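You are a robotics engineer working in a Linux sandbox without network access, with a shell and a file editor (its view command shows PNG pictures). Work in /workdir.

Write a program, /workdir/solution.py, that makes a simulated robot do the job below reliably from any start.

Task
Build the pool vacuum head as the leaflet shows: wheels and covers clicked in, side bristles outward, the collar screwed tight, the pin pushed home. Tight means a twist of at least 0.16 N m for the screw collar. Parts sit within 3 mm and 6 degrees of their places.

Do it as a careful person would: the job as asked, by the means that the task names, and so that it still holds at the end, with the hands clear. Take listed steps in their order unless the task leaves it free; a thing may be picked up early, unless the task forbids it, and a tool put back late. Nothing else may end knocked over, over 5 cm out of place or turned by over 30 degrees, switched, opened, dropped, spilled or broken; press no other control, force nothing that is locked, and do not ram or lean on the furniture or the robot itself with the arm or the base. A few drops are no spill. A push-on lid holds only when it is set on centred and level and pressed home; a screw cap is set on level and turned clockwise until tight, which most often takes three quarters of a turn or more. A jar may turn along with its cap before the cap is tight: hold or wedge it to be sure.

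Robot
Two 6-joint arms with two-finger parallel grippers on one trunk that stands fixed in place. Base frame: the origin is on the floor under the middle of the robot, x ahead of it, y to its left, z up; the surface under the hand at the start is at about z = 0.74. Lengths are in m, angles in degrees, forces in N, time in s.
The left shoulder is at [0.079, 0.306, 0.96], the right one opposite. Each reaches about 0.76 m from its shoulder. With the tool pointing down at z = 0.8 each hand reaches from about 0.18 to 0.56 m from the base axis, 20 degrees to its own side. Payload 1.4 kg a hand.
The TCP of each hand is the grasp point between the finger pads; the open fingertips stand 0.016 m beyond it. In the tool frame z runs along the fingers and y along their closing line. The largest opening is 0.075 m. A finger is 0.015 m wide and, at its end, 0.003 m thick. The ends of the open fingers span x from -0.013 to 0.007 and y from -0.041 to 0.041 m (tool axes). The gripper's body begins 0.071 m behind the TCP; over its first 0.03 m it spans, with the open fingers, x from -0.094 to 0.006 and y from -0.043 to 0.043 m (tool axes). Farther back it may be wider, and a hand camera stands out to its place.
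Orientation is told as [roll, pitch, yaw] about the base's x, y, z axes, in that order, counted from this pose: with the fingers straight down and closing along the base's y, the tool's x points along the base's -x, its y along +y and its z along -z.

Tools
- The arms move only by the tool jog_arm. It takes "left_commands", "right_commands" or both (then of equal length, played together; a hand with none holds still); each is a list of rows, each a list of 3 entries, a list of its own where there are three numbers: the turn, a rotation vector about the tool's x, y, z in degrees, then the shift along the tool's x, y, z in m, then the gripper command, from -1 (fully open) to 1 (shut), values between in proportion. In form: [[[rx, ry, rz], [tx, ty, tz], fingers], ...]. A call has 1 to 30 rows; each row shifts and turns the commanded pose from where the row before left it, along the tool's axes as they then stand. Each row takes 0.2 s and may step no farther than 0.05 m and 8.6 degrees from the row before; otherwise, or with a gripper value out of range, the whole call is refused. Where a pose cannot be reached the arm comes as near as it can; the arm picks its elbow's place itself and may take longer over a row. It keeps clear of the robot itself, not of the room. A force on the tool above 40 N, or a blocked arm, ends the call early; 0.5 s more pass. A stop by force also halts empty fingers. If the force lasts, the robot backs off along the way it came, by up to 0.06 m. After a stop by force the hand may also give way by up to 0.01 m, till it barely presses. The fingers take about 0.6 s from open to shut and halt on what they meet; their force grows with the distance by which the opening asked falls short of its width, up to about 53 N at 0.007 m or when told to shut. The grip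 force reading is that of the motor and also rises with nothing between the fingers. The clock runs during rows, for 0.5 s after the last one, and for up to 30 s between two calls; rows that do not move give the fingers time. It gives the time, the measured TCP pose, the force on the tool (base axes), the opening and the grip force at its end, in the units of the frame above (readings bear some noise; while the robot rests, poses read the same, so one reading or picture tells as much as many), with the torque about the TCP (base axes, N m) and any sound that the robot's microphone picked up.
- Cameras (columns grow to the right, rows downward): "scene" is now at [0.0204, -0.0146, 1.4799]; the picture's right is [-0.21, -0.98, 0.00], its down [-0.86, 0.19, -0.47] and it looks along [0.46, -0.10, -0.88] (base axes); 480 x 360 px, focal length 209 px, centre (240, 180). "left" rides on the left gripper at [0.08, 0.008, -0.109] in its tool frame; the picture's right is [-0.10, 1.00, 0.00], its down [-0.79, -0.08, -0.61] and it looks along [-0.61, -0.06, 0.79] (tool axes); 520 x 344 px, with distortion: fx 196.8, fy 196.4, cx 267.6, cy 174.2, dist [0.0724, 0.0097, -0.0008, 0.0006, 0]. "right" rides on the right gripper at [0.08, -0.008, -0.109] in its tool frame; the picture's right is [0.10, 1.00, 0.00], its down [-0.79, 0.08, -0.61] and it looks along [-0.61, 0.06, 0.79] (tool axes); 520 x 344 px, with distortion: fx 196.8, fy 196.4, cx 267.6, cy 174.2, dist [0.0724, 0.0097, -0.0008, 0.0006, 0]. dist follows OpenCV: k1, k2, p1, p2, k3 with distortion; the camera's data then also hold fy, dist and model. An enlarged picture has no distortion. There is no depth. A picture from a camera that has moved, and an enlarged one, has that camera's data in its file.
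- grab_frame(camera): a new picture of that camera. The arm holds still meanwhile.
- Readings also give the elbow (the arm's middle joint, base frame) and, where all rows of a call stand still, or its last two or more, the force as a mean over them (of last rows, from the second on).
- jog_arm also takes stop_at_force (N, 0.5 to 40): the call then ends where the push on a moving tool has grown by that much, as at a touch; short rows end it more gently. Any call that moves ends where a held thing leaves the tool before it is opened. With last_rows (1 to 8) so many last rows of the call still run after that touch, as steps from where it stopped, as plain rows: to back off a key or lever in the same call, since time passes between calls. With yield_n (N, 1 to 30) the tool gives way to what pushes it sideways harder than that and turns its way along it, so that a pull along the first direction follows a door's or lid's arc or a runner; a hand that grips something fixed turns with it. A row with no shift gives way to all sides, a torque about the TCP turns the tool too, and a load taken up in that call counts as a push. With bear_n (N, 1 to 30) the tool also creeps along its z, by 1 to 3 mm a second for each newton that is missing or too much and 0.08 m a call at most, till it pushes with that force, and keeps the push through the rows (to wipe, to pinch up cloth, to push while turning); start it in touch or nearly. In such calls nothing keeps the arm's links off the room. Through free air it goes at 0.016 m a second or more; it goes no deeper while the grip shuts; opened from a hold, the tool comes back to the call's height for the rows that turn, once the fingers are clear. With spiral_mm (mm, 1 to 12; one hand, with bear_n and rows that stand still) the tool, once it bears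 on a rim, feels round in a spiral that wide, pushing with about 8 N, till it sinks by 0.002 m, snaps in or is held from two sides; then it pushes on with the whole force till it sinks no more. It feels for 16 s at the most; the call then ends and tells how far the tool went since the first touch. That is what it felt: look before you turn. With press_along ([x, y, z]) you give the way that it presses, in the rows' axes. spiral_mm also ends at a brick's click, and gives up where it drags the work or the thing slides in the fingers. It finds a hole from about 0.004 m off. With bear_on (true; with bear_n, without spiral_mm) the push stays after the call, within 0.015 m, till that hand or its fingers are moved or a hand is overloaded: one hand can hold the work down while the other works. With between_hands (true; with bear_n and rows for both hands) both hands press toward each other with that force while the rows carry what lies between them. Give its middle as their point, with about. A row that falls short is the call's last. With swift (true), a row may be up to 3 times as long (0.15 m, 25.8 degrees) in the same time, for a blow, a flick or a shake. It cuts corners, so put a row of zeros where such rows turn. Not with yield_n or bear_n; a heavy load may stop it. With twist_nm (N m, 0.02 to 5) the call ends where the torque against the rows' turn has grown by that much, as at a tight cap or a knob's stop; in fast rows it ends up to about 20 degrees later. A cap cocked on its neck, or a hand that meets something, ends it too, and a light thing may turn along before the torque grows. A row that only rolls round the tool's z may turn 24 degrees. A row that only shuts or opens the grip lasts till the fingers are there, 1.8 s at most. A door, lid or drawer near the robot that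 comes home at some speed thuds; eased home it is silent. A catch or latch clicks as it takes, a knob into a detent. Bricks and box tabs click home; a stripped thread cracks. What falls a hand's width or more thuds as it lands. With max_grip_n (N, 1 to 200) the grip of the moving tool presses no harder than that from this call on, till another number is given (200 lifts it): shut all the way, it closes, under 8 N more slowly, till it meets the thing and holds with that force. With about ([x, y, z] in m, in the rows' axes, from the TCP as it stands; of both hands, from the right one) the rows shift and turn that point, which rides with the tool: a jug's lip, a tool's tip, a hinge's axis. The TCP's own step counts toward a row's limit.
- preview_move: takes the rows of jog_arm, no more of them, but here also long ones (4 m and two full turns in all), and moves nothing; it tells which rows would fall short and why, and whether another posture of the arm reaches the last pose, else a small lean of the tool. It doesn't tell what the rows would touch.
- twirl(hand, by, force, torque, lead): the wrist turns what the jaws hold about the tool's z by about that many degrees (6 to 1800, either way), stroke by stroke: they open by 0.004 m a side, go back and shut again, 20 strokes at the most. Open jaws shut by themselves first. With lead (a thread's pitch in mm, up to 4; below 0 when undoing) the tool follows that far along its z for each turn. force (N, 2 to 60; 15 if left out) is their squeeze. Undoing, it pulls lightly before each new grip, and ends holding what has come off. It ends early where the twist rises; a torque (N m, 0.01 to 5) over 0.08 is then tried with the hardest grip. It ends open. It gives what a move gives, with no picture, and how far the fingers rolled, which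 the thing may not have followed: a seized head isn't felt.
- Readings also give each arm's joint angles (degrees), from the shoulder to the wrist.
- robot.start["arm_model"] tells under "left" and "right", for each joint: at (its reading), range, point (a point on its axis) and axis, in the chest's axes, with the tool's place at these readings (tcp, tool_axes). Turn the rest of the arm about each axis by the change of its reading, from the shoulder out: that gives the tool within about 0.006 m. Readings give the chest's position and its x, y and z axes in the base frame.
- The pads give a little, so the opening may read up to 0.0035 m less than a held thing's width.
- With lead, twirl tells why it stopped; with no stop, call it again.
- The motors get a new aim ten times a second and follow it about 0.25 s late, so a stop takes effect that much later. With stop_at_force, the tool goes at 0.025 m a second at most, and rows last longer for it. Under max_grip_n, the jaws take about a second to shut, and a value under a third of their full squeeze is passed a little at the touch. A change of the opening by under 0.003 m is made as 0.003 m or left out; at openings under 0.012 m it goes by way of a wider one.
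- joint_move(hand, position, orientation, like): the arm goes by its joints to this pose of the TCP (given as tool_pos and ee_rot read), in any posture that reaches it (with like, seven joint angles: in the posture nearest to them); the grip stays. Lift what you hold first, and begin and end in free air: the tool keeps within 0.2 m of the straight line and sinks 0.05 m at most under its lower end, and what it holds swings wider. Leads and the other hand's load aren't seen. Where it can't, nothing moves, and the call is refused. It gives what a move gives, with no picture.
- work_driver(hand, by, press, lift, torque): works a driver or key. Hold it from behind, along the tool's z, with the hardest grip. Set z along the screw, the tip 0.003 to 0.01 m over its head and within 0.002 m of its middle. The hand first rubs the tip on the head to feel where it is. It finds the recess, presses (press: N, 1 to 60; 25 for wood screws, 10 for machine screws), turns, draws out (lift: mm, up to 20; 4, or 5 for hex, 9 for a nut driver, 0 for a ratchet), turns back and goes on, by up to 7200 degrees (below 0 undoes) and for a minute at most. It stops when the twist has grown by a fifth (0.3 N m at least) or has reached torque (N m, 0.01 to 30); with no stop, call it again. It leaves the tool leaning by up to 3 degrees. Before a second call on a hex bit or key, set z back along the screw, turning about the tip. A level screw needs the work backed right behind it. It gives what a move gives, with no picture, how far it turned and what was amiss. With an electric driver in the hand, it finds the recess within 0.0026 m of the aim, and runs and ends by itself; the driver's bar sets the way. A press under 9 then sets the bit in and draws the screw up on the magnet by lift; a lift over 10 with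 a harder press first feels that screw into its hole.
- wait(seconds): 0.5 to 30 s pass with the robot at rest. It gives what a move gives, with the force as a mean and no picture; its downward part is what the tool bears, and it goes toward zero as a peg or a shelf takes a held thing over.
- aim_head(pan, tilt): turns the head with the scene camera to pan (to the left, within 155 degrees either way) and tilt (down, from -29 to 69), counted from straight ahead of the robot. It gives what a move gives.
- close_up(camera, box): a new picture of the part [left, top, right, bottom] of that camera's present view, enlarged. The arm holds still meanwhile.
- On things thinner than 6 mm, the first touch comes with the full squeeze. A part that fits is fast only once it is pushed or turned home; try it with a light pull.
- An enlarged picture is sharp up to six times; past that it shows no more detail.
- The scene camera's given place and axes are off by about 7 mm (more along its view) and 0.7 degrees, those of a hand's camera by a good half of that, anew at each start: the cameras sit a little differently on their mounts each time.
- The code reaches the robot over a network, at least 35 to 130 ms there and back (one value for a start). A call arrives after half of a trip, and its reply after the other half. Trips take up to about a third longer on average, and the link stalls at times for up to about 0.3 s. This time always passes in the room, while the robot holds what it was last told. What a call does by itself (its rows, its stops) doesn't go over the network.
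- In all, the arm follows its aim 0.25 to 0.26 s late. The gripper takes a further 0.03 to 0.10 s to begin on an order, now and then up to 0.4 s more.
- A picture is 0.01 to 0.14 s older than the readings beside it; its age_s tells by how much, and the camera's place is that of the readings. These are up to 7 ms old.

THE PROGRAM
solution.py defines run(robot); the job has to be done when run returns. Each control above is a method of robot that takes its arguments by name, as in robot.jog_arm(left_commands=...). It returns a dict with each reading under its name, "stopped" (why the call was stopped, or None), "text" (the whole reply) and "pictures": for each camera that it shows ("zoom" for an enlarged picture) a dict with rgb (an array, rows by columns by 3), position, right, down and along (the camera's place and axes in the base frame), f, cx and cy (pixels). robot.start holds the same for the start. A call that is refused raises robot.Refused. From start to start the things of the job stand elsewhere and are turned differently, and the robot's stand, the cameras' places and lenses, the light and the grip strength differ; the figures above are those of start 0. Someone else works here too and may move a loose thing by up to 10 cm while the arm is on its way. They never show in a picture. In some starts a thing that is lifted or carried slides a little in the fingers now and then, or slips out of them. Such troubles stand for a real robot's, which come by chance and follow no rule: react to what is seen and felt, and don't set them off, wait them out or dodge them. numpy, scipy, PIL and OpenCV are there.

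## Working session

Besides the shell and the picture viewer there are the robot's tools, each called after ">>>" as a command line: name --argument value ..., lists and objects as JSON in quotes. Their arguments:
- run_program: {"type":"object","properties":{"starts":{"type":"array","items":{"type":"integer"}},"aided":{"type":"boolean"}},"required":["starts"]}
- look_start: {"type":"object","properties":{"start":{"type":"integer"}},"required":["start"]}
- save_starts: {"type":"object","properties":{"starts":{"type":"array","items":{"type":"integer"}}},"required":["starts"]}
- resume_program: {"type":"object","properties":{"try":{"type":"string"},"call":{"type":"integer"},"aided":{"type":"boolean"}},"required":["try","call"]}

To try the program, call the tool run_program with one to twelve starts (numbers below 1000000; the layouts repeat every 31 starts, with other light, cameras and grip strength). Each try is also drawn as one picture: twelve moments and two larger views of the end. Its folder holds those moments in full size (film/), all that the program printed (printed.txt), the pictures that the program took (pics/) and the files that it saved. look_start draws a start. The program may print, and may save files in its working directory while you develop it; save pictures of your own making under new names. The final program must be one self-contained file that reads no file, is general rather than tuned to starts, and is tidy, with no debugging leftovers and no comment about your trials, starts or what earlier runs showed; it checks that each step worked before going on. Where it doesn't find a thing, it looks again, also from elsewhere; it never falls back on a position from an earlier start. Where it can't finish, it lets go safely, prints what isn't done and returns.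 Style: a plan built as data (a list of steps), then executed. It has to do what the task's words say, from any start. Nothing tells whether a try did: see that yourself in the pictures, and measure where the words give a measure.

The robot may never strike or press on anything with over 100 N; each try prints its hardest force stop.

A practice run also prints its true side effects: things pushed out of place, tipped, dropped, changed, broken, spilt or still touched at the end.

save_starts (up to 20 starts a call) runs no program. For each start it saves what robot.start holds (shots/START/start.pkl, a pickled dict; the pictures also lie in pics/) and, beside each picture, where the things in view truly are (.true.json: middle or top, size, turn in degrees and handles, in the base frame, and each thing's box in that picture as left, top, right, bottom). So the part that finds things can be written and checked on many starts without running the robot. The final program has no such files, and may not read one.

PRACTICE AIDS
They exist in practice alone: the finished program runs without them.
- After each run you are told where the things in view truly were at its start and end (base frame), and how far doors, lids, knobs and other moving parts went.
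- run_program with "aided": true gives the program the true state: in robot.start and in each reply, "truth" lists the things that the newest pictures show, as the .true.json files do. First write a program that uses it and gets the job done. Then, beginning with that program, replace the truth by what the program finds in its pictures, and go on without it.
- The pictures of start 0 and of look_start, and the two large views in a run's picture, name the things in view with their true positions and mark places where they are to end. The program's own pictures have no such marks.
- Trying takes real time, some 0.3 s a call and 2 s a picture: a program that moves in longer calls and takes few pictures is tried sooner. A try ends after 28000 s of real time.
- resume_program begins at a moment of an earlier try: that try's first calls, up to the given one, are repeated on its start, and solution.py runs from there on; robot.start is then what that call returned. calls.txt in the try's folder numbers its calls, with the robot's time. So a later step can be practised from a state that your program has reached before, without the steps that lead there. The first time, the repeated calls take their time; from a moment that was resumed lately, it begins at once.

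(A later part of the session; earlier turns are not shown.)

```bash
cd /workdir && cat src/d_arm.py src/e_bench.py
```

```text
# ---------------------------------------------------------------- the arms

JOINTS = [0, 1, 3, 4, 5, 6]
STIFFNESS = np.array([80.0, 80, 80, 10, 10, 10])
MIDDLE = np.array([30, 35, 80, 60, 90, 0]) * DEG
PARKED = np.array([-105, 0, 105, 70, 90, 0]) * DEG
WIDEST = 75 * MM


class Trouble(Exception):
    """Something did not go as it should; the step may be tried again."""


class Lost(Trouble):
    """A thing is not where it should be, on the table or in the hand."""


class Halted(Trouble):
    """The robot ended a move early."""


class Chain:
    """An arm's joints: a turntable, three hinges in one plane and a wrist whose two axes cross."""

    def __init__(self, model, chest):
        q = np.radians(model['at'])[JOINTS]
        points, axes = np.array(model['point'])[JOINTS] + chest, np.array(model['axis'])[JOINTS]
        self.limits = np.radians(model['range'])[JOINTS].T
        self.mirror = -np.sign(axes[0, 2])
        self.root = np.array([*points[0, :2], points[1, 2]])
        wrist = points[4] + axes[4] * (axes[4] @ (points[5] - points[4]))
        links = np.diff([self.root, *points[1:4], wrist], axis=0) @ rz(-self.mirror * q[0])[:, ::2]
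        self.stub, self.lengths = links[0, 0], np.hypot(*links[1:].T)
        self.bend = np.arctan2(*links[2]) - q[1] - q[2]
        self.tcp = np.array(model['tool_axes']) @ (np.array(model['tcp']) + chest - wrist)

    def spans(self, q, longer=0):
        """The three links as vectors in the arm's plane."""
        a = np.cumsum(q[1:4]) + [0, self.bend, 0]
        return np.array([np.sin(a), 0 * a, np.cos(a)]).T * (self.lengths + longer)[:, None]

    def levers(self, q):
        """How far out from each hinge the hand's weight hangs."""
        out = self.spans(q)[:, 0] * [1, 1, 1.7]
        return np.r_[0, np.cumsum(out[::-1])[::-1], 0, 0]

    def frames(self, q, longer=0):
        A = rz(-self.mirror * q[0])
        points = self.root + np.cumsum([[self.stub, 0, 0], *self.spans(q, longer)], axis=0) @ A.T
        B = A @ ry(q[1:4].sum() - np.pi)
        return points, A, B, B @ rx(self.mirror * (q[4] - np.pi / 2))

    def fk(self, q, longer=0):
        points, _, _, C = self.frames(q, longer)
        R = C @ rz(self.mirror * q[5]) @ DOWN
        return pose(points[3] + R @ self.tcp, R)

    def jacobian(self, q, at=np.zeros(3)):
        """How the joints shift a point of the tool's frame, and turn the tool."""
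        points, A, B, C = self.frames(q)
        axes = np.array([-self.mirror * UP, A[:, 1], A[:, 1], A[:, 1], self.mirror * B[:, 0], self.mirror * C[:, 2]])
        return np.hstack([np.cross(axes, apply(self.fk(q), at) - [self.root, *points, points[3]]), axes]).T

    def ik(self, T):
        """Joint angles for one pose or many; the elbow's is negative where the pose is out of reach."""
        x, y, z = np.moveaxis(T[..., :3, 3] - T[..., :3, :3] @ self.tcp - self.root, -1, 0)
        heading, M = np.arctan2(y, x), np.moveaxis(T[..., :3, :3] @ DOWN, (-1, -2), (1, 0))
        out, across = np.cos(heading) * M[0] + np.sin(heading) * M[1], np.cos(heading) * M[1] - np.sin(heading) * M[0]
        pitch = np.arctan2(out[2], M[2, 2]) + np.pi
        a, b, c = self.lengths
        r, z = np.hypot(x, y) - self.stub - c * np.sin(pitch), z - c * np.cos(pitch)
        cos = (r * r + z * z - a * a - b * b) / (2 * a * b)
        elbow = np.arccos(np.clip(cos, -1, 1))
        shoulder = np.arctan2(r, z) - np.arctan2(b * np.sin(elbow), a + b * np.cos(elbow))
        return np.stack([-self.mirror * heading, shoulder, elbow - np.maximum(cos - 1, 0) - self.bend,
                         pitch - shoulder - elbow + self.bend,
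                         np.pi / 2 - self.mirror * np.arcsin(np.clip(across[2], -1, 1)),
                         self.mirror * np.arctan2(across[0], across[1])], -1)

    def bounds(self):
        low, high = self.limits[0] + 2 * DEG, self.limits[1] - 2 * DEG
        low[2], low[4], high[4] = max(low[2], 15 * DEG - self.bend), max(low[4], 25 * DEG), min(high[4], 155 * DEG)
        return low, high

    def leeway(self, q):
        """How far the tightest joint is from its end."""
        low, high = self.bounds()
        return np.minimum(q - low, high - q).min(-1)


class Calibration:
    """Where the tool truly is for given joint readings, learnt from views of the deck."""
    SPREAD = np.repeat([3 * DEG, 0.02, 0.08 * DEG, 0.04, 4 * MM, 10 * MM, 1.5 * DEG, 4 * MM, 1.5 * DEG],
                       [6, 6, 6, 6, 3, 3, 3, 3, 3])
    BACKLASH = np.array([-0.18, -0.05, -0.03, -0.08, -0.1, -0.06]) * DEG

    def __init__(self, chain):
        self.chain, self.views = chain, []
        self.use(np.zeros(len(self.SPREAD)))

    def use(self, values):
        self.values, e = values, values * self.SPREAD
        self.zero, self.scale, self.play, self.sag = e[:24].reshape(4, 6)
        self.longer = e[24:27]
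        self.base = pose(self.chain.root + e[27:30], rot(e[30:33])) @ pose(-self.chain.root)
        self.tool = pose(e[33:36], rot(e[36:39]))

    def pose(self, q, strain=0):
        q = q + self.zero + self.scale * (q - MIDDLE) + (self.play + self.BACKLASH) * strain \
            + self.sag * self.chain.levers(q)
        return self.base @ self.chain.fk(q, self.longer) @ self.tool

    def rough_joints(self, T):
        q = self.chain.ik(inv(self.base) @ T @ inv(self.tool))
        return q - self.zero - self.scale * (q - MIDDLE) - self.sag * self.chain.levers(MIDDLE)

    def joints(self, T, strain=0):
        """The readings at which the tool is at T, or as near as the arm gets."""
        wanted = self.rough_joints(T)
        q = np.clip(wanted, *self.chain.bounds())
        for _ in range(4):
            q = np.clip(q + wanted - self.rough_joints(self.pose(q, strain)), *self.chain.bounds())
        return q

    def learn(self, q, strain, T):
        def misfit(values):
            self.use(values)
            misses = [offset(self.pose(q, strain), T) for q, strain, T in self.views]
            return np.r_[(misses / np.repeat([0.6 * MM, 0.17 * DEG], 3)).ravel(), values]
        self.views.append((q, strain, T))
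        self.use(least_squares(misfit, self.values, loss='soft_l1', f_scale=2.5, max_nfev=12, ftol=1e-3).x)


class Friction:
    """How far each joint's command must lead for it to come to rest at a place, learnt from every move."""

    def __init__(self):
        self.terms = np.array([[0] * 6, [0.45, 1.9, 0.9, 1.3, 1.1, 1.0], [0] * 6, [0, 3, 1.5, 0, 0, 0]]).T * DEG
        self.spread = np.tile(np.diag(np.array([0.6, 0.4, 1.5, 1.5]) * DEG) ** 2, (6, 1, 1))

    @staticmethod
    def features(way, levers):
        out = levers - [0, 0.4, 0.25, 0, 0, 0]
        return np.array([np.ones(6), way, out, way * out]).T

    def lead(self, way, levers):
        return (self.terms * self.features(way, levers)).sum(1)

    def learn(self, way, levers, lead):
        self.spread += np.diag(np.array([0.03, 0.02, 0.02, 0.02]) * DEG) ** 2
        for j, x in enumerate(self.features(way, levers)):
            if way[j]:
                gain = self.spread[j] @ x / (x @ self.spread[j] @ x + (0.1 * DEG) ** 2)
                self.terms[j] += gain * np.clip(lead[j] - self.terms[j] @ x, -1.5 * DEG, 1.5 * DEG)
                self.spread[j] -= np.outer(gain, x @ self.spread[j])


class Arm:
    def __init__(self, robot, side):
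        self.robot, self.side = robot, side
        self.chain = Chain(robot.start['arm_model'][side], np.array(robot.start['chest position']))
        self.calibration, self.friction = Calibration(self.chain), Friction()
        self.lens = robot.start['pictures'][side]
        self.sounds, self.fingers, self.load = '', -1.0, 0.0
        self.take(robot.start)
        self.aim, self.strain = self.q, np.zeros(6)     # strain: which way each joint last turned
        self.mount = inv(self.chain.fk(self.q)) @ given_pose(self.lens)

    def take(self, reply):
        position, turn, self.opening = (reply[f'{self.side}_{key}'] for key in ('tool_pos', 'ee_rot', 'gripper_width'))
        self.q = self.chain.ik(pose(position, Rotation.from_euler('xyz', turn, degrees=True).as_matrix() @ DOWN))
        self.reply = reply
        self.listen(reply)
        dev_reply(self, reply)  # DEV

    def listen(self, reply):
        self.sounds += str(reply.get('heard') or '')
        if reply.get('heard'): note('HEARD', reply['heard'])  # DEV

    @property
    def T(self):
        return self.calibration.pose(self.q, self.strain)

    def picture(self, around=None, zoom=2.2):
        """The camera's whole view, or the part around a point, enlarged."""
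        camera, size = self.T @ self.mount, np.array(self.lens['rgb'].shape[1::-1])
        box, distance = [2, 0, size[0] - 2, size[1]], (camera[2, 3] - TABLE) / max(0.6, -camera[2, 2])
        if around is not None:
            point = apply(inv(camera), around)
            u = point[:2] / max(0.05, point[2])
            u = u * (1 + self.lens['dist'][0] * (u @ u)) * self.lens['f'] + [self.lens['cx'], self.lens['cy']]
            corner = np.clip(u - size / zoom / 2, 0, size - size / zoom)
            box = np.r_[corner, corner + size / zoom]
        reply = self.robot.close_up(camera=self.side, box=[int(v) for v in box])
        self.listen(reply)
        return Picture(reply['pictures']['zoom'], camera, distance)

    def send(self, aims, **options):
        """Commands these joint angles, one a row."""
        rows, A = [], self.chain.fk(self.aim)
        for self.aim in np.clip(aims, self.chain.limits[0] + 0.005, self.chain.limits[1] - 0.005):
            B = self.chain.fk(self.aim)
            turn, shift = rotvec(A[:3, :3].T @ B[:3, :3]), (B - A)[:3, 3] @ A[:3, :3]
            n = int(max(norm(turn) / (8.4 * DEG), norm(shift) / 0.049)) + 1
            rows += [[list(turn / n / DEG), list(shift @ rot(turn * i / n) / n), self.fingers] for i in range(n)]
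            A = B
        for i in range(0, len(rows), 30):
            self.take(self.robot.jog_arm(**{f'{self.side}_commands': rows[i:i + 30]}, **options))
            reason = self.reply['stopped'] or next((key for key in self.reply if 'out of reach' in key), None)
            if reason:
                self.aim = self.q + self.lead(np.zeros(6), self.q)
                self.resume()
                raise Halted(reason)

    def sag(self, q):
        return self.chain.jacobian(q)[2] * self.load / STIFFNESS

    def lead(self, way, q):
        return self.friction.lead(way, self.chain.levers(q)) + self.sag(q)

    def follow(self, path, pace=4 * DEG, moving=None, learn=True, **options):
        """Goes through these joint angles, comes to rest at the last and slackens, so that no joint creeps on.
        Joints that hardly move are left alone."""
        path = np.vstack([self.q, path])
        along = np.r_[0, np.cumsum(abs(np.diff(path, axis=0)).max(1) + 1e-9)]
        left = np.cumsum(np.r_[0, np.minimum(pace, np.array([0.5, 1.2, 2.3]) * DEG), [pace] * int(along[-1] / pace)])
        stops = np.r_[0, along[-1] - left[left < along[-1]][::-1]]
        Q = np.array([np.interp(stops, along, joint) for joint in path.T]).T
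        way, ways = np.zeros(6), []
        for i in range(len(Q) - 1):
            ahead = Q[min(i + 3, len(Q) - 1)] - Q[i]
            way = np.where(abs(ahead) > 0.15 * DEG, np.sign(ahead), np.where(way, way, np.sign(Q[-1] - Q[i])))
            ways.append(way)
        moving = np.ptp(Q, axis=0) > 0.3 * DEG if moving is None else moving
        aims = [Q[0] + self.lead(0.8 * ways[0], Q[0])] + [q + self.lead(way, q) for q, way in zip(Q[1:], ways)]
        slack = np.where(moving, Q[-1], self.q) + self.lead(np.zeros(6), Q[-1])
        self.send([*np.where(moving, aims + aims[-1:] * 2, self.aim), slack], **options)
        self.strain = np.where(moving, way, self.strain)
        way = way * (moving & (way * (self.q - Q[max(0, len(Q) - 5)]) > 0.7 * DEG) & learn)
        dev_move(self, path, way, aims[-1])  # DEV
        self.friction.learn(way, self.chain.levers(self.q), aims[-1] - self.q - self.sag(self.q))

    def line(self, T, pace=3 * DEG, learn=True):
        """Moves the tool straight to T."""
        start = self.T
        step = offset(start, T)
        n = int(max(norm(step[:3]) / 0.015, norm(step[3:]) / (5 * DEG))) + 1
        way = np.sign(self.calibration.joints(T, self.strain) - self.q)
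        still = abs(self.calibration.joints(T, self.strain) - self.q) < 0.3 * DEG
        strain = np.where(still, self.strain, way)
        path = [self.calibration.joints(moved(start, step * i / n), strain) for i in range(1, n + 1)]
        self.follow(np.where(still, self.q, path), pace, ~still, learn)

    def corrections(self, T, at, joints, free=(0, 0, 0)):
        """The turns of these joints that bring a point of the tool to its place in T, but for a shift along `free`;
        with the last joint, the tool's heading too. Also how far each of the turns moves the point."""
        now, rows = self.T, [0, 1, 2, 5][:3 + (5 in joints)]
        lever = np.array([1, 1, 1, 0.04, 0.04, 0.04])
        J = (self.chain.jacobian(self.q, at) * lever[:, None])[rows]
        miss = (np.r_[apply(T, at) - apply(now, at), offset(now, T)[3:]] * lever)[rows]
        turns = np.zeros(6)
        turns[joints] = np.linalg.lstsq(np.c_[J[:, joints], [*free, 0][:len(rows)]], miss, rcond=1e-3)[0][:-1]
        return turns, abs(turns) * np.linalg.norm(J, axis=0)

    def nudge(self, turns, moving):
        """Turns joints by small angles. They jump when they start from rest, so each takes a run-up."""
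        goal, way = self.q + turns, np.sign(turns)
        way[1] = 1
        short = moving & (way * turns < 0.9 * DEG)
        if short.any():
            self.follow(self.q + short * (turns - way * 1.3 * DEG), moving=short)
        self.follow(np.where(moving, goal, self.q), moving=moving)

    def press(self, force, at, beyond=np.zeros(3), rows=6):
        """Pushes with that force (base axes) at a point of the tool, having gone on by `beyond`."""
        J = self.chain.jacobian(self.q, at)
        goal = self.q + np.linalg.solve(J, np.r_[beyond, 0, 0, 0])
        torque = J[:3].T @ force
        way = np.clip(torque / STIFFNESS / (2 * DEG), -1, 1) * [1, 1, 1, 0, 0, 0]
        self.send([*np.linspace(self.aim, goal + torque / STIFFNESS + self.lead(way, goal), rows + 1)[1:]])

    def wiggle(self):
        """Circles and rocks the wrist about its present aim, a little wider than its friction holds."""
        phase, size = np.arange(24) * np.pi / 4, np.linspace(1.3, 2.4, 24) * DEG
        sway = np.c_[np.zeros((24, 3)), np.cos(phase), np.sin(phase), np.sin(0.6 * phase)] * size[:, None]
        self.send([*(self.aim + sway), self.aim, self.aim])

    def relax(self, rows=3):
        self.send(np.linspace(self.aim, self.q + self.lead(np.zeros(6), self.q), rows + 1)[1:])

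    def rise(self, height):
        self.line(shifted(self.T, UP * height), learn=False)

    def prepare(self, width):
        """Has the fingers open that wide during the next move."""
        self.fingers = float(np.clip(1 - 2 * width / WIDEST, -1, 1))

    def open(self, width):
        self.prepare(width)
        self.send([self.aim] * 3)

    def shut(self, squeeze):
        self.fingers = 1.0
        self.send([self.aim] * 5, max_grip_n=squeeze)

    def resume(self):
        """Gives the robot the commanded pose anew, as rows only tell it changes."""
        T = self.chain.fk(self.aim)
        turn = Rotation.from_matrix(T[:3, :3] @ DOWN).as_euler('xyz', degrees=True)
        with suppress(self.robot.Refused):
            self.take(self.robot.joint_move(hand=self.side, position=list(T[:3, 3]), orientation=list(turn),
                                            like=list(np.insert(self.aim / DEG, 2, 0))))


# ---------------------------------------------------------------- what is where

def leaflet_shape():
    """The room that the leaflet takes up behind the deck."""
    s = Shape()
    for i in range(6):
        s.box((255 + 15 * i, 420), (-225, 225), (0, 50 + 50 * i), False)
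    return s


def trunk_shape():
    """The room that the robot's own stand and shoulders take up."""
    s = Shape()
    s.box((-150, 170), (-450, 450), (740, 900), False)
    for y in (-300, 0, 300):
        s.drum(70, 900, 1080, at=(60 * bool(y), y))
    return s


LEAFLET = leaflet_shape()
UNSEEN = block_shape(300, 700, 124)                     # the room in which the tallest part may stand
TRUNK = trunk_shape(), pose()


def level(T):
    return turned(T, turn_onto(T[:3, 2], UP))


def apart(A, B):
    return norm((A - B)[:2, 3])


@dataclass(eq=False)
class Thing:
    kind: Kind
    T: np.ndarray


class Bench:
    """The deck, the parts fitted to it (in its frame) and the loose things on the table."""

    def __init__(self, robot):
        self.robot, self.deck, self.middle = robot, None, None
        self.fitted, self.loose, self.mistaken, self.carried = [], [], [], None

    def assembly(self, without=None):
        return [(DECK.shape, self.deck)] + [(t.kind.shape, self.deck @ t.T) for t in self.fitted if t is not without]

    def solids(self, without=None, near=None):
        things = [(t.kind.shape, t.T) for t in self.loose if t is not without]
        return [(s, T) for s, T in self.assembly(without) + things
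                if near is None or apart(T, near) < (0.3 if s in (DECK.shape, TRAY.shape) else 0.15)]

    def obstacles(self, without=None):
        return self.solids(without) + [(LEAFLET, pose(self.middle)), TRUNK]

    def airspace(self):
        """The obstacles, and all the room that the fork may take up if it has not been found."""
        return self.obstacles() + [(UNSEEN, pose(self.middle + [0.1, 0, 0]))] * self.missing(FORK)

    def top(self):
        return max(apply(T, np.vstack(shape.corners))[:, 2].max() for shape, T in self.assembly())

    def on_table(self, P, inset=0.0):
        x, y = np.moveaxis(P[..., :2] - self.middle[:2], -1, 0)
        return ((x > inset - 0.195) & (x < 0.42 - inset) & (abs(y) < 0.645 - inset)
                & ((x < 0.265 - inset) | (abs(y) > 0.235 + inset)))

    def missing(self, kind):
        return max(1, len(kind.seats)) - sum(t.kind is kind for t in self.loose + self.fitted) - (self.carried is kind)

    def overview(self):
        """Finds the deck and the loose things with the scene camera."""
        pic = mosaic(self.robot)
        P = pic.ground(TABLE + PLATE)
        ahead = ((abs(P[..., 0] - 0.42) < 0.32) & (abs(P[..., 1]) < 0.5)).astype(np.float32)
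        guesses = [DECK.lying(rz(a * DEG), *pic.on_plane(u, UP * (TABLE + PLATE))[:2])
                   for u in blobs(pic, DECK, ahead, 1) for a in range(-40, 41, 2)]
        if not guesses:
            raise Trouble('the deck is not in sight')
        others = []
        T = search(DECK_PLATE, 'blue', guesses, pic, others, 0.14)[0][1]
        T = fit(DECK_PLATE, T, [pic], belief((10, 10, 8), (0.2, 0.2, 5)), others, (10, 6, 3), tone='blue')[0]
        T, quality = fit(DECK.shape, T, [pic], belief((10, 10, 8), (0.2, 0.2, 5)), others, (3, 2))
        if quality < 0.2:
            raise Trouble('the deck is not in sight')
        flat = shifted(level(T), UP * (TABLE + PLATE - T[2, 3]))
        pic.T = flat @ inv(T) @ pic.T
        if self.deck is None or apart(flat, self.deck) > 0.02 or angle(flat[:3, :3].T @ self.deck[:3, :3]) > 3 * DEG:
            self.deck = flat
        if self.middle is None:
            self.middle = np.array([*flat[:2, 3], TABLE])
        self.survey(pic, [], 2.0, self.mistaken)

    def survey(self, pic, hand, radius, mistaken=(), around=None):
        """Finds anew all the loose things that the picture shows within that radius."""
        P = pic.ground(TABLE + 0.015)
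        around = pose(self.middle) if around is None else around
        free = self.on_table(P) & (np.linalg.norm(P[..., :2] - around[:2, 3], axis=2) < radius)
        self.loose = [t for t in self.loose if apart(t.T, around) > radius - 0.02 or t.kind in (TRAY, STAND) and hand
                      or share_seen(t.kind.shape, t.T, pic, hand + self.solids(t, t.T)) < 0.7]
        for shape, T in hand + self.assembly():
            free &= cv2.dilate(pic.cover(shape, T), np.ones((5, 5))) == 0
        for kinds in ([FORK], [SWIVEL], [COLLAR], [TRAY], [RING, COVER, PIN], [STAND], [BRUSH, WEIGHT, WHEEL]):
            kinds = [kind for kind in kinds if self.missing(kind) > 0]
            unclaimed = free.copy()
            for thing in self.loose:
                if thing.kind not in (TRAY, STAND) or STAND in kinds:
                    unclaimed &= cv2.dilate(pic.cover(thing.kind.shape, thing.T), np.ones((5, 5))) == 0
            found = [f for kind in kinds for f in self.candidates(kind, pic, hand, unclaimed.astype(np.float32))]
            for score, kind, T in sorted(found, key=lambda f: f[1].plain - f[0]):
                if (self.missing(kind) > 0 and score > kind.plain and not self.taken(kind, T, pic)
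                        and not any(k is kind and apart(T, M) < 0.025 for k, M in mistaken)):
                    self.loose.append(Thing(kind, kind.like(T, self.deck)))
                    dev_fit('survey', kind.name, score, T)  # DEV

    def candidates(self, kind, pic, hand, free):
        heights = {FORK: (0.02, 0.06, 0.11), SWIVEL: (0.01, 0.055)}.get(kind, [kind.lying(np.eye(3), 0, 0)[2, 3] - TABLE])
        for u in blobs(pic, kind, free, 14 if kind.tone in ('white', 'grey', 'dark') else 3 + self.missing(kind)):
            places = [pic.on_plane(u, UP * (TABLE + h)) for h in heights]
            guesses = [T for p in places for T in kind.guesses(*p[:2], {TRAY: 5, FORK: 30}.get(kind, 15))]
            others = hand + [(t.kind.shape, t.T) for t in self.loose
                             if t.kind in (FORK, SWIVEL) and apart(t.T, guesses[0]) < 0.2]
            score, T = match(kind, guesses, pic, others, {TRAY: 0.13, FORK: 0.04}.get(kind, 0.025))[0]
            if share_seen(kind.shape, T, pic, others) > 0.35:
                yield score, kind, T

    def taken(self, kind, T, pic):
        """Whether another thing already accounts for that place or for that part of the picture."""
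        mask = pic.cover(kind.shape, T)
        return any(apart(T, t.T) < 0.024 or (mask & pic.cover(t.kind.shape, t.T)).sum() > 0.6 * mask.sum()
                   for t in self.loose if (t.kind.tone == 'card') == (kind.tone == 'card'))

    def inspect(self, arm, thing, rough):
        """Measures a loose thing with the hand's camera; False if it is not there."""
        kind, hand = thing.kind, [(hand_shape(arm.opening), arm.T)]
        others, poses = hand + self.solids(thing, thing.T), [thing.T]
        if rough:
            wide = arm.picture()
            poses = [T for _, T in match(kind, kind.guesses(*thing.T[:2, 3], 12), wide, hand, 0.03, 5)]
        close = arm.picture(poses[0][:3, 3], 1.7 if kind is FORK else 2.5)
        info, found = belief((5, 5, 3), (4, 4, 8) if kind is WHEEL else (1, 1, 8)), []
        for T in poses:
            T, quality = fit(kind.shape, T, [close], info, others, (4, 2, 1, 0.6), kind.settled(T))
            found.append((rating(kind, T, quality, close, others), T))
        T = max(found, key=lambda f: f[0])[1]
        T, quality = measure(kind.shape, T, [close], info, others, kind.settled(T))
        score = rating(kind, T, quality, close, others)
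        dev_fit('inspect', kind.name, (score, quality), T, close, kind.shape, others)  # DEV
        if quality < 0.22 or score < 0.7 * kind.plain:
            return False
        thing.T = kind.like(T, self.deck if kind is FORK and rough else thing.T)
        if rough:
            self.check_neighbours(wide, hand, thing)
        return True

    def check_neighbours(self, pic, hand, thing):
        for other in self.loose:
            if other is not thing and apart(other.T, thing.T) < 0.16:
                others = hand + self.solids(other, other.T)
                if share_seen(other.kind.shape, other.T, pic, others) > 0.7:
                    score, T = match(other.kind, [other.T], pic, hand, 0.025)[0]
                    if score > other.kind.plain:
                        other.T = T

    def sight_deck(self, pics, hand, reach):
        """The deck's pose, within reach of where it was, in a whole and an enlarged picture; and how well it fits."""
        dev_deck(self, pics, hand, reach)  # DEV
        others, T = hand + self.assembly()[1:], self.deck
        for reaches in [(30, 20), (12, 8), (5, 3)][reach <= 20 * MM:]:
            info = belief(reach / MM / 2, reach / MM / 8)
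            T = Outline(DECK.shape, T, pics[:1], others, 'blue').fit(T, info, reaches, self.deck)[0]
        T = Outline(DECK.shape, T, pics, others, gap=8).best([self.deck, T], belief(6, 2), 4, 0.005)[0]
        T, quality = fit(DECK.shape, T, pics, belief(5, 2), others, (1.2, 0.7))
        dev_fit('deck', 'deck', quality, T, pics[-1], DECK.shape, others)  # DEV
        return T, quality
```

```bash
cd /workdir && cat src/f_plan.py
```

```text
# ---------------------------------------------------------------- room to move

def cloud(shape, gap):
    """Points, about gap apart, along the edges and across the faces of the shape's solids."""
    points = []
    for corners in shape.corners:
        for a, b, c in corners[ConvexHull(corners).simplices]:
            n = int(max(norm(a - b), norm(b - c), norm(c - a)) / gap) + 1
            w = grid(np.arange(n + 1), np.arange(n + 1)) / n
            w = w[w.sum(1) <= 1.001]
            points.append(a + w @ [b - a, c - a])
    points = np.vstack(points)
    points = points[np.argsort(-np.linalg.norm(points - points.mean(0), axis=1))]
    return points[np.unique(np.round(points / gap), axis=0, return_index=True)[1]].astype(np.float32)


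@lru_cache(maxsize=64)
def finger_cloud(width):
    """The fingers, shut on a thing of that width and let go of it."""
    shut, loose = (cloud(finger_shape(w), 4 * MM) for w in (width, min(WIDEST, width + 14 * MM)))
    keep = np.arange(len(shut)) % 4 == 0
    return np.r_[shut[(shut[:, 2] > 0) | keep], loose[loose[:, 2] > 0], loose[loose[:, 2] <= 0][::3]]


def body_cloud():
    s = Shape()
    s.box((-94, 8), (-47, 47), (-105, -68), False)
    s.drum(38, -200, -105, at=(-44, 0))
    s.box((66, 97), (-23, 23), (-128, -95), False)
    s.box((0, 66), (-15, 15), (-135, -112), False)
    return cloud(s, 15 * MM)


BODY = body_cloud()
EYE = np.array([80, 0, -109]) * MM


def placed(poses, points):
    poses = poses.astype(np.float32)
    return points @ poses[..., :3, :3].swapaxes(-1, -2) + poses[..., None, :3, 3]


class Relief:
    """The height of whatever stands on the table, with a narrow, a middling and a wide margin around it."""
    CELL, CORNER = 2 * MM, np.float32([-0.4, -1.0])

    def __init__(self, solids):
        top = np.full((1000, 700), TABLE, np.float32)
        for P in sorted((apply(T, c) for shape, T in solids for c in shape.corners), key=lambda P: P[:, 2].max()):
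            hull = cv2.convexHull(np.round((P[:, :2] - self.CORNER) / self.CELL).astype(np.int32))
            cv2.fillConvexPoly(top, hull, float(max(TABLE, P[:, 2].max())))
        self.maps = [cv2.dilate(top, cv2.getStructuringElement(cv2.MORPH_ELLIPSE, (n, n))) for n in (3, 9, 19)]

    def gap(self, P, margin):
        """How high the lowest of the points P is over what is under it."""
        cell = np.clip((P[..., :2] - self.CORNER) / self.CELL + 0.5, 0, [699, 999]).astype(int)
        return (P[..., 2] - self.maps[margin][cell[..., 1], cell[..., 0]]).min(-1)


def reach_cost(arm, tools, shifts):
    """How awkward the tool poses are for the arm, also when so shifted; infinite where it can't take them."""
    leeway = np.min([arm.chain.leeway(arm.calibration.rough_joints(pose(d) @ tools)) for d in shifts], 0)
    lean = np.arccos(np.clip(-tools[..., 2, 2], -1, 1))
    cost = (lean / (30 * DEG)) ** 2 + (np.maximum(0, 22 * DEG - leeway) / (14 * DEG)) ** 2
    return np.where((leeway > 2 * DEG) & (lean < 58 * DEG), cost, np.inf)


def crowding_cost(tools, width, relief):
    """How near the hand comes to things, and whether they block its camera; infinite where it would touch."""
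    fingers, body = placed(tools, finger_cloud(width)), placed(tools, BODY)
    sight = placed(tools, np.float32(np.linspace(EYE, FINGERTIPS, 14)[:-2]))
    cost = 0.8 * (relief.gap(fingers, 1) < 0) + 1.0 * (relief.gap(body, 2) < 15 * MM) + 1.5 * (relief.gap(sight, 0) < 0)
    return np.where((relief.gap(fingers, 0) > 0.5 * MM) & (relief.gap(body, 1) > 5 * MM), cost, np.inf)


def hold_costs(arm, poses, turns, holds, relief, shifts):
    """For each pose of a part and each hold: the cost with the best of the turns, and the tool's pose."""
    turns = np.array([pose(R=R) for R in turns])
    tools = np.array(poses)[:, None, None] @ turns @ np.array([hold.tool for hold in holds])[:, None]
    cost = reach_cost(arm, tools, shifts)
    rank = np.argsort(np.argsort(cost, -1), -1)
    cost[rank >= max(3, 200 // len(poses))] = np.inf
    for i, hold in enumerate(holds):
        open_ = np.isfinite(cost[:, i])
        if open_.any():
            cost[:, i][open_] += hold.cost + crowding_cost(tools[:, i][open_], hold.width, relief)
    best = cost.argmin(-1)[..., None]
    return np.take_along_axis(cost, best, -1)[..., 0], np.take_along_axis(tools, best[..., None, None], 2)[:, :, 0]


class Route:
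    """The cheapest ways to bring a part of some kind to a seat, if need be by setting it down on the way."""
    RELAY = 4.0
    LIFTS = (UP * 0, UP * 0.045)

    def __init__(self, bench, arms, kind, seat):
        self.bench, self.arms, self.kind, self.seat = bench, arms, kind, seat
        self.spots, self.relays = None, 0

    def to_seat(self, arm, holds, relief):
        kind, inward = self.kind, self.bench.deck[:3, :3] @ self.kind.inward
        before = -inward * (kind.gates[0] + 12) * MM
        T = shifted(self.bench.deck @ self.seat, -inward * kind.short * MM)
        cost, tools = hold_costs(arm, [T], kind.either or kind.same, holds, relief, (0 * UP, before, before + UP * 0.02))
        return np.where([hold.fits for hold in holds], cost[0], np.inf), tools[0]

    def find_spots(self, thing):
        """Poses in which to set the part down, and what it costs to go on from each."""
        kind, relief = self.kind, Relief(self.bench.obstacles(thing))
        places = grid(np.arange(0.24, 0.62, 0.012), np.arange(-0.4, 0.4, 0.012), [TABLE + MM])
        radius = np.linalg.norm(np.vstack(kind.shape.corners)[:, :2], axis=1).max()
        ring = np.c_[np.r_[circle(12), circle(6) / 2] * radius, np.zeros(18)]
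        places = places[self.bench.on_table(places, radius + 0.015) & (relief.gap(places[:, None] + ring, 2) > 0)]
        places = places[spread(places[:, :2], 24, np.linalg.norm(places[:, :2] - [0.3, 0], axis=1).argmin(), 0.04)]
        poses = [kind.lying(rz(a * DEG) @ R, x, y, 0) for x, y, _ in places for R in kind.rests[:kind.steady]
                 for a in range(0, max(1, kind.period if kind is not FORK else 360), 30)]
        there = np.array([hold_costs(arm, poses, kind.same, kind.pinches, relief, self.LIFTS)[0] for arm in self.arms])
        onward = direct = np.array([self.to_seat(arm, kind.pinches, relief)[0] for arm in self.arms])
        for _ in range(3):
            rest = self.RELAY + (there + onward[:, None]).min((0, 2))
            onward = np.minimum(direct, (there + rest[:, None]).min(1))
        self.spots = np.array(poses), rest, onward

    def pick(self, thing, near=None):
        """The cost, the arm, the hold and the tool's pose with which to take the thing; best near a given pose."""
        relief, options = Relief(self.bench.obstacles(thing)), []
        sunk = UP * max(0, TABLE - self.kind.bottom(thing.T))
        for i, arm in enumerate(self.arms):
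            cost, tools = hold_costs(arm, [shifted(thing.T, sunk)], self.kind.same, self.kind.pinches, relief, self.LIFTS)
            onward = self.spots[2][i] if self.spots else self.to_seat(arm, self.kind.pinches, relief)[0]
            for c, hold, tool in zip(cost[0] + onward, self.kind.pinches, tools[0]):
                far = near is not None and (near[0] is not arm or angle(tool[:3, :3].T @ near[1][:3, :3]) > 15 * DEG)
                options.append((c + 0.7 * far, arm, hold, shifted(tool, -sunk)))
        return min(options, key=lambda o: o[0])

    def choose(self, things):
        """The thing that is best taken next."""
        costs = [self.pick(thing)[0] for thing in things]
        if min(costs) > self.RELAY + 1 and not self.spots:
            self.find_spots(things[int(np.argmin(costs))])
            return self.choose(things)
        note('choose', np.array(costs), bool(self.spots))  # DEV
        return things[int(np.argmin(costs))]

    def place(self, arm, hold, afresh=False):
        """Where to take a part that is so held: the tool's pose there, and whether that is at the seat."""
        relief = Relief(self.bench.obstacles())
        (cost,), (tool,) = self.to_seat(arm, [hold], relief)
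        cost += 100 * afresh
        if cost > self.RELAY + 2 + 2 * self.relays:
            if not self.spots:
                self.find_spots(None)
            poses, rest, _ = self.spots
            costs, tools = hold_costs(arm, poses, self.kind.same, [hold], relief, self.LIFTS)
            costs = costs[:, 0] + np.minimum(rest, 50) + 2 * np.linalg.norm(poses[:, :2, 3] - arm.T[:2, 3], axis=1)
            if costs.min() < cost:
                self.relays += 1
                return tools[costs.argmin(), 0], False
        if not np.isfinite(cost):
            raise Trouble('there is no place within reach for it')
        return tool, True


def best_hold(arms, busy, poses, holds, relief, span=1):
    """The arm, and its tool's poses, with which to hold a part through `span` successive ones of these poses."""
    options = []
    for arm in arms:
        cost, tools = hold_costs(arm, poses, [np.eye(3)], holds, relief, (0 * UP, 0.025 * UP))
        for i, j in np.ndindex(len(poses) - span + 1, len(holds)):
            options.append((cost[i:i + span, j].max() + 0.7 * (arm is not busy), arm, tools[i:i + span, j]))
    cost, arm, tools = min(options, key=lambda o: o[0])
    note('best hold', '%.1f' % cost, arm.side, arm.calibration.joints(tools[0]) / DEG, arm.calibration.joints(tools[-1]) / DEG)  # DEV
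    if not np.isfinite(cost):
        raise Trouble('neither hand gets at it')
    return arm, tools


def spread(points, count, first, least=0.0):
    """Indices of up to so many points that lie far from each other."""
    chosen, distance = [first], np.linalg.norm(points - points[first], axis=1)
    while len(chosen) < count and distance.max() > least:
        chosen.append(distance.argmax())
        distance = np.minimum(distance, np.linalg.norm(points - points[chosen[-1]], axis=1))
    return chosen


def viewpoints(arm, point, distances, relief, clear=0.03):
    """Tool poses from which the hand's camera looks down at the point past the fingertips, and their joints."""
    sight = unit([-0.42, 0, 0.9])
    tools = np.array([pose(point, rz(h) @ ry(-a) @ rx(b) @ DOWN) @ pose(-EYE - sight * d) for h, a, b, d in
                      grid(np.arange(0, 360, 15) * DEG, np.array([-30, -15, 0, 12, 25]) * DEG,
                           np.array([-15, 0, 15]) * DEG, distances)])
    q = arm.calibration.rough_joints(tools)
    good = arm.chain.leeway(q) > 12 * DEG
    good[good] = relief.gap(placed(tools[good], np.r_[BODY, finger_cloud(WIDEST)]), 2) > clear
    return tools[good], q[good]


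def way_over(arm, goal, relief, load):
    """The lowest path by which the tool, with a load's points, passes from over its place to over the goal."""
    points = np.r_[BODY, finger_cloud(round(arm.opening, 3))[::3], load].astype(np.float32)
    ends, best = (arm.T, goal), (np.inf, None)
    for height in np.arange(min(T[2, 3] for T in ends), 1.1, 0.012):
        a, b = (arm.calibration.joints(shifted(T, UP * max(0, height - T[2, 3]))) for T in ends)
        middle = arm.calibration.pose((a + b) / 2)
        outward = unit((middle[:3, 3] - arm.chain.root) * [1, 1, 0])
        for detour in (0, -0.06, 0.06, -0.12, -0.18) if apart(*ends) > 0.12 else (0,):
            via = arm.calibration.joints(shifted(middle, outward * detour + UP * max(0, height - middle[2, 3])))
            path = np.r_[np.linspace(a, via, 16), np.linspace(via, b, 16)[1:]]
            cost = height + 0.15 * abs(detour)
            if cost < best[0] and relief.gap(placed(np.array([arm.calibration.pose(q) for q in path]), points),
                                             2).min() > 12 * MM:
                best = cost, (a, via, b)
        if height > best[0]:
            break
    if best[1] is None:
        raise Trouble('there is no free way')
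    return best[1]
```

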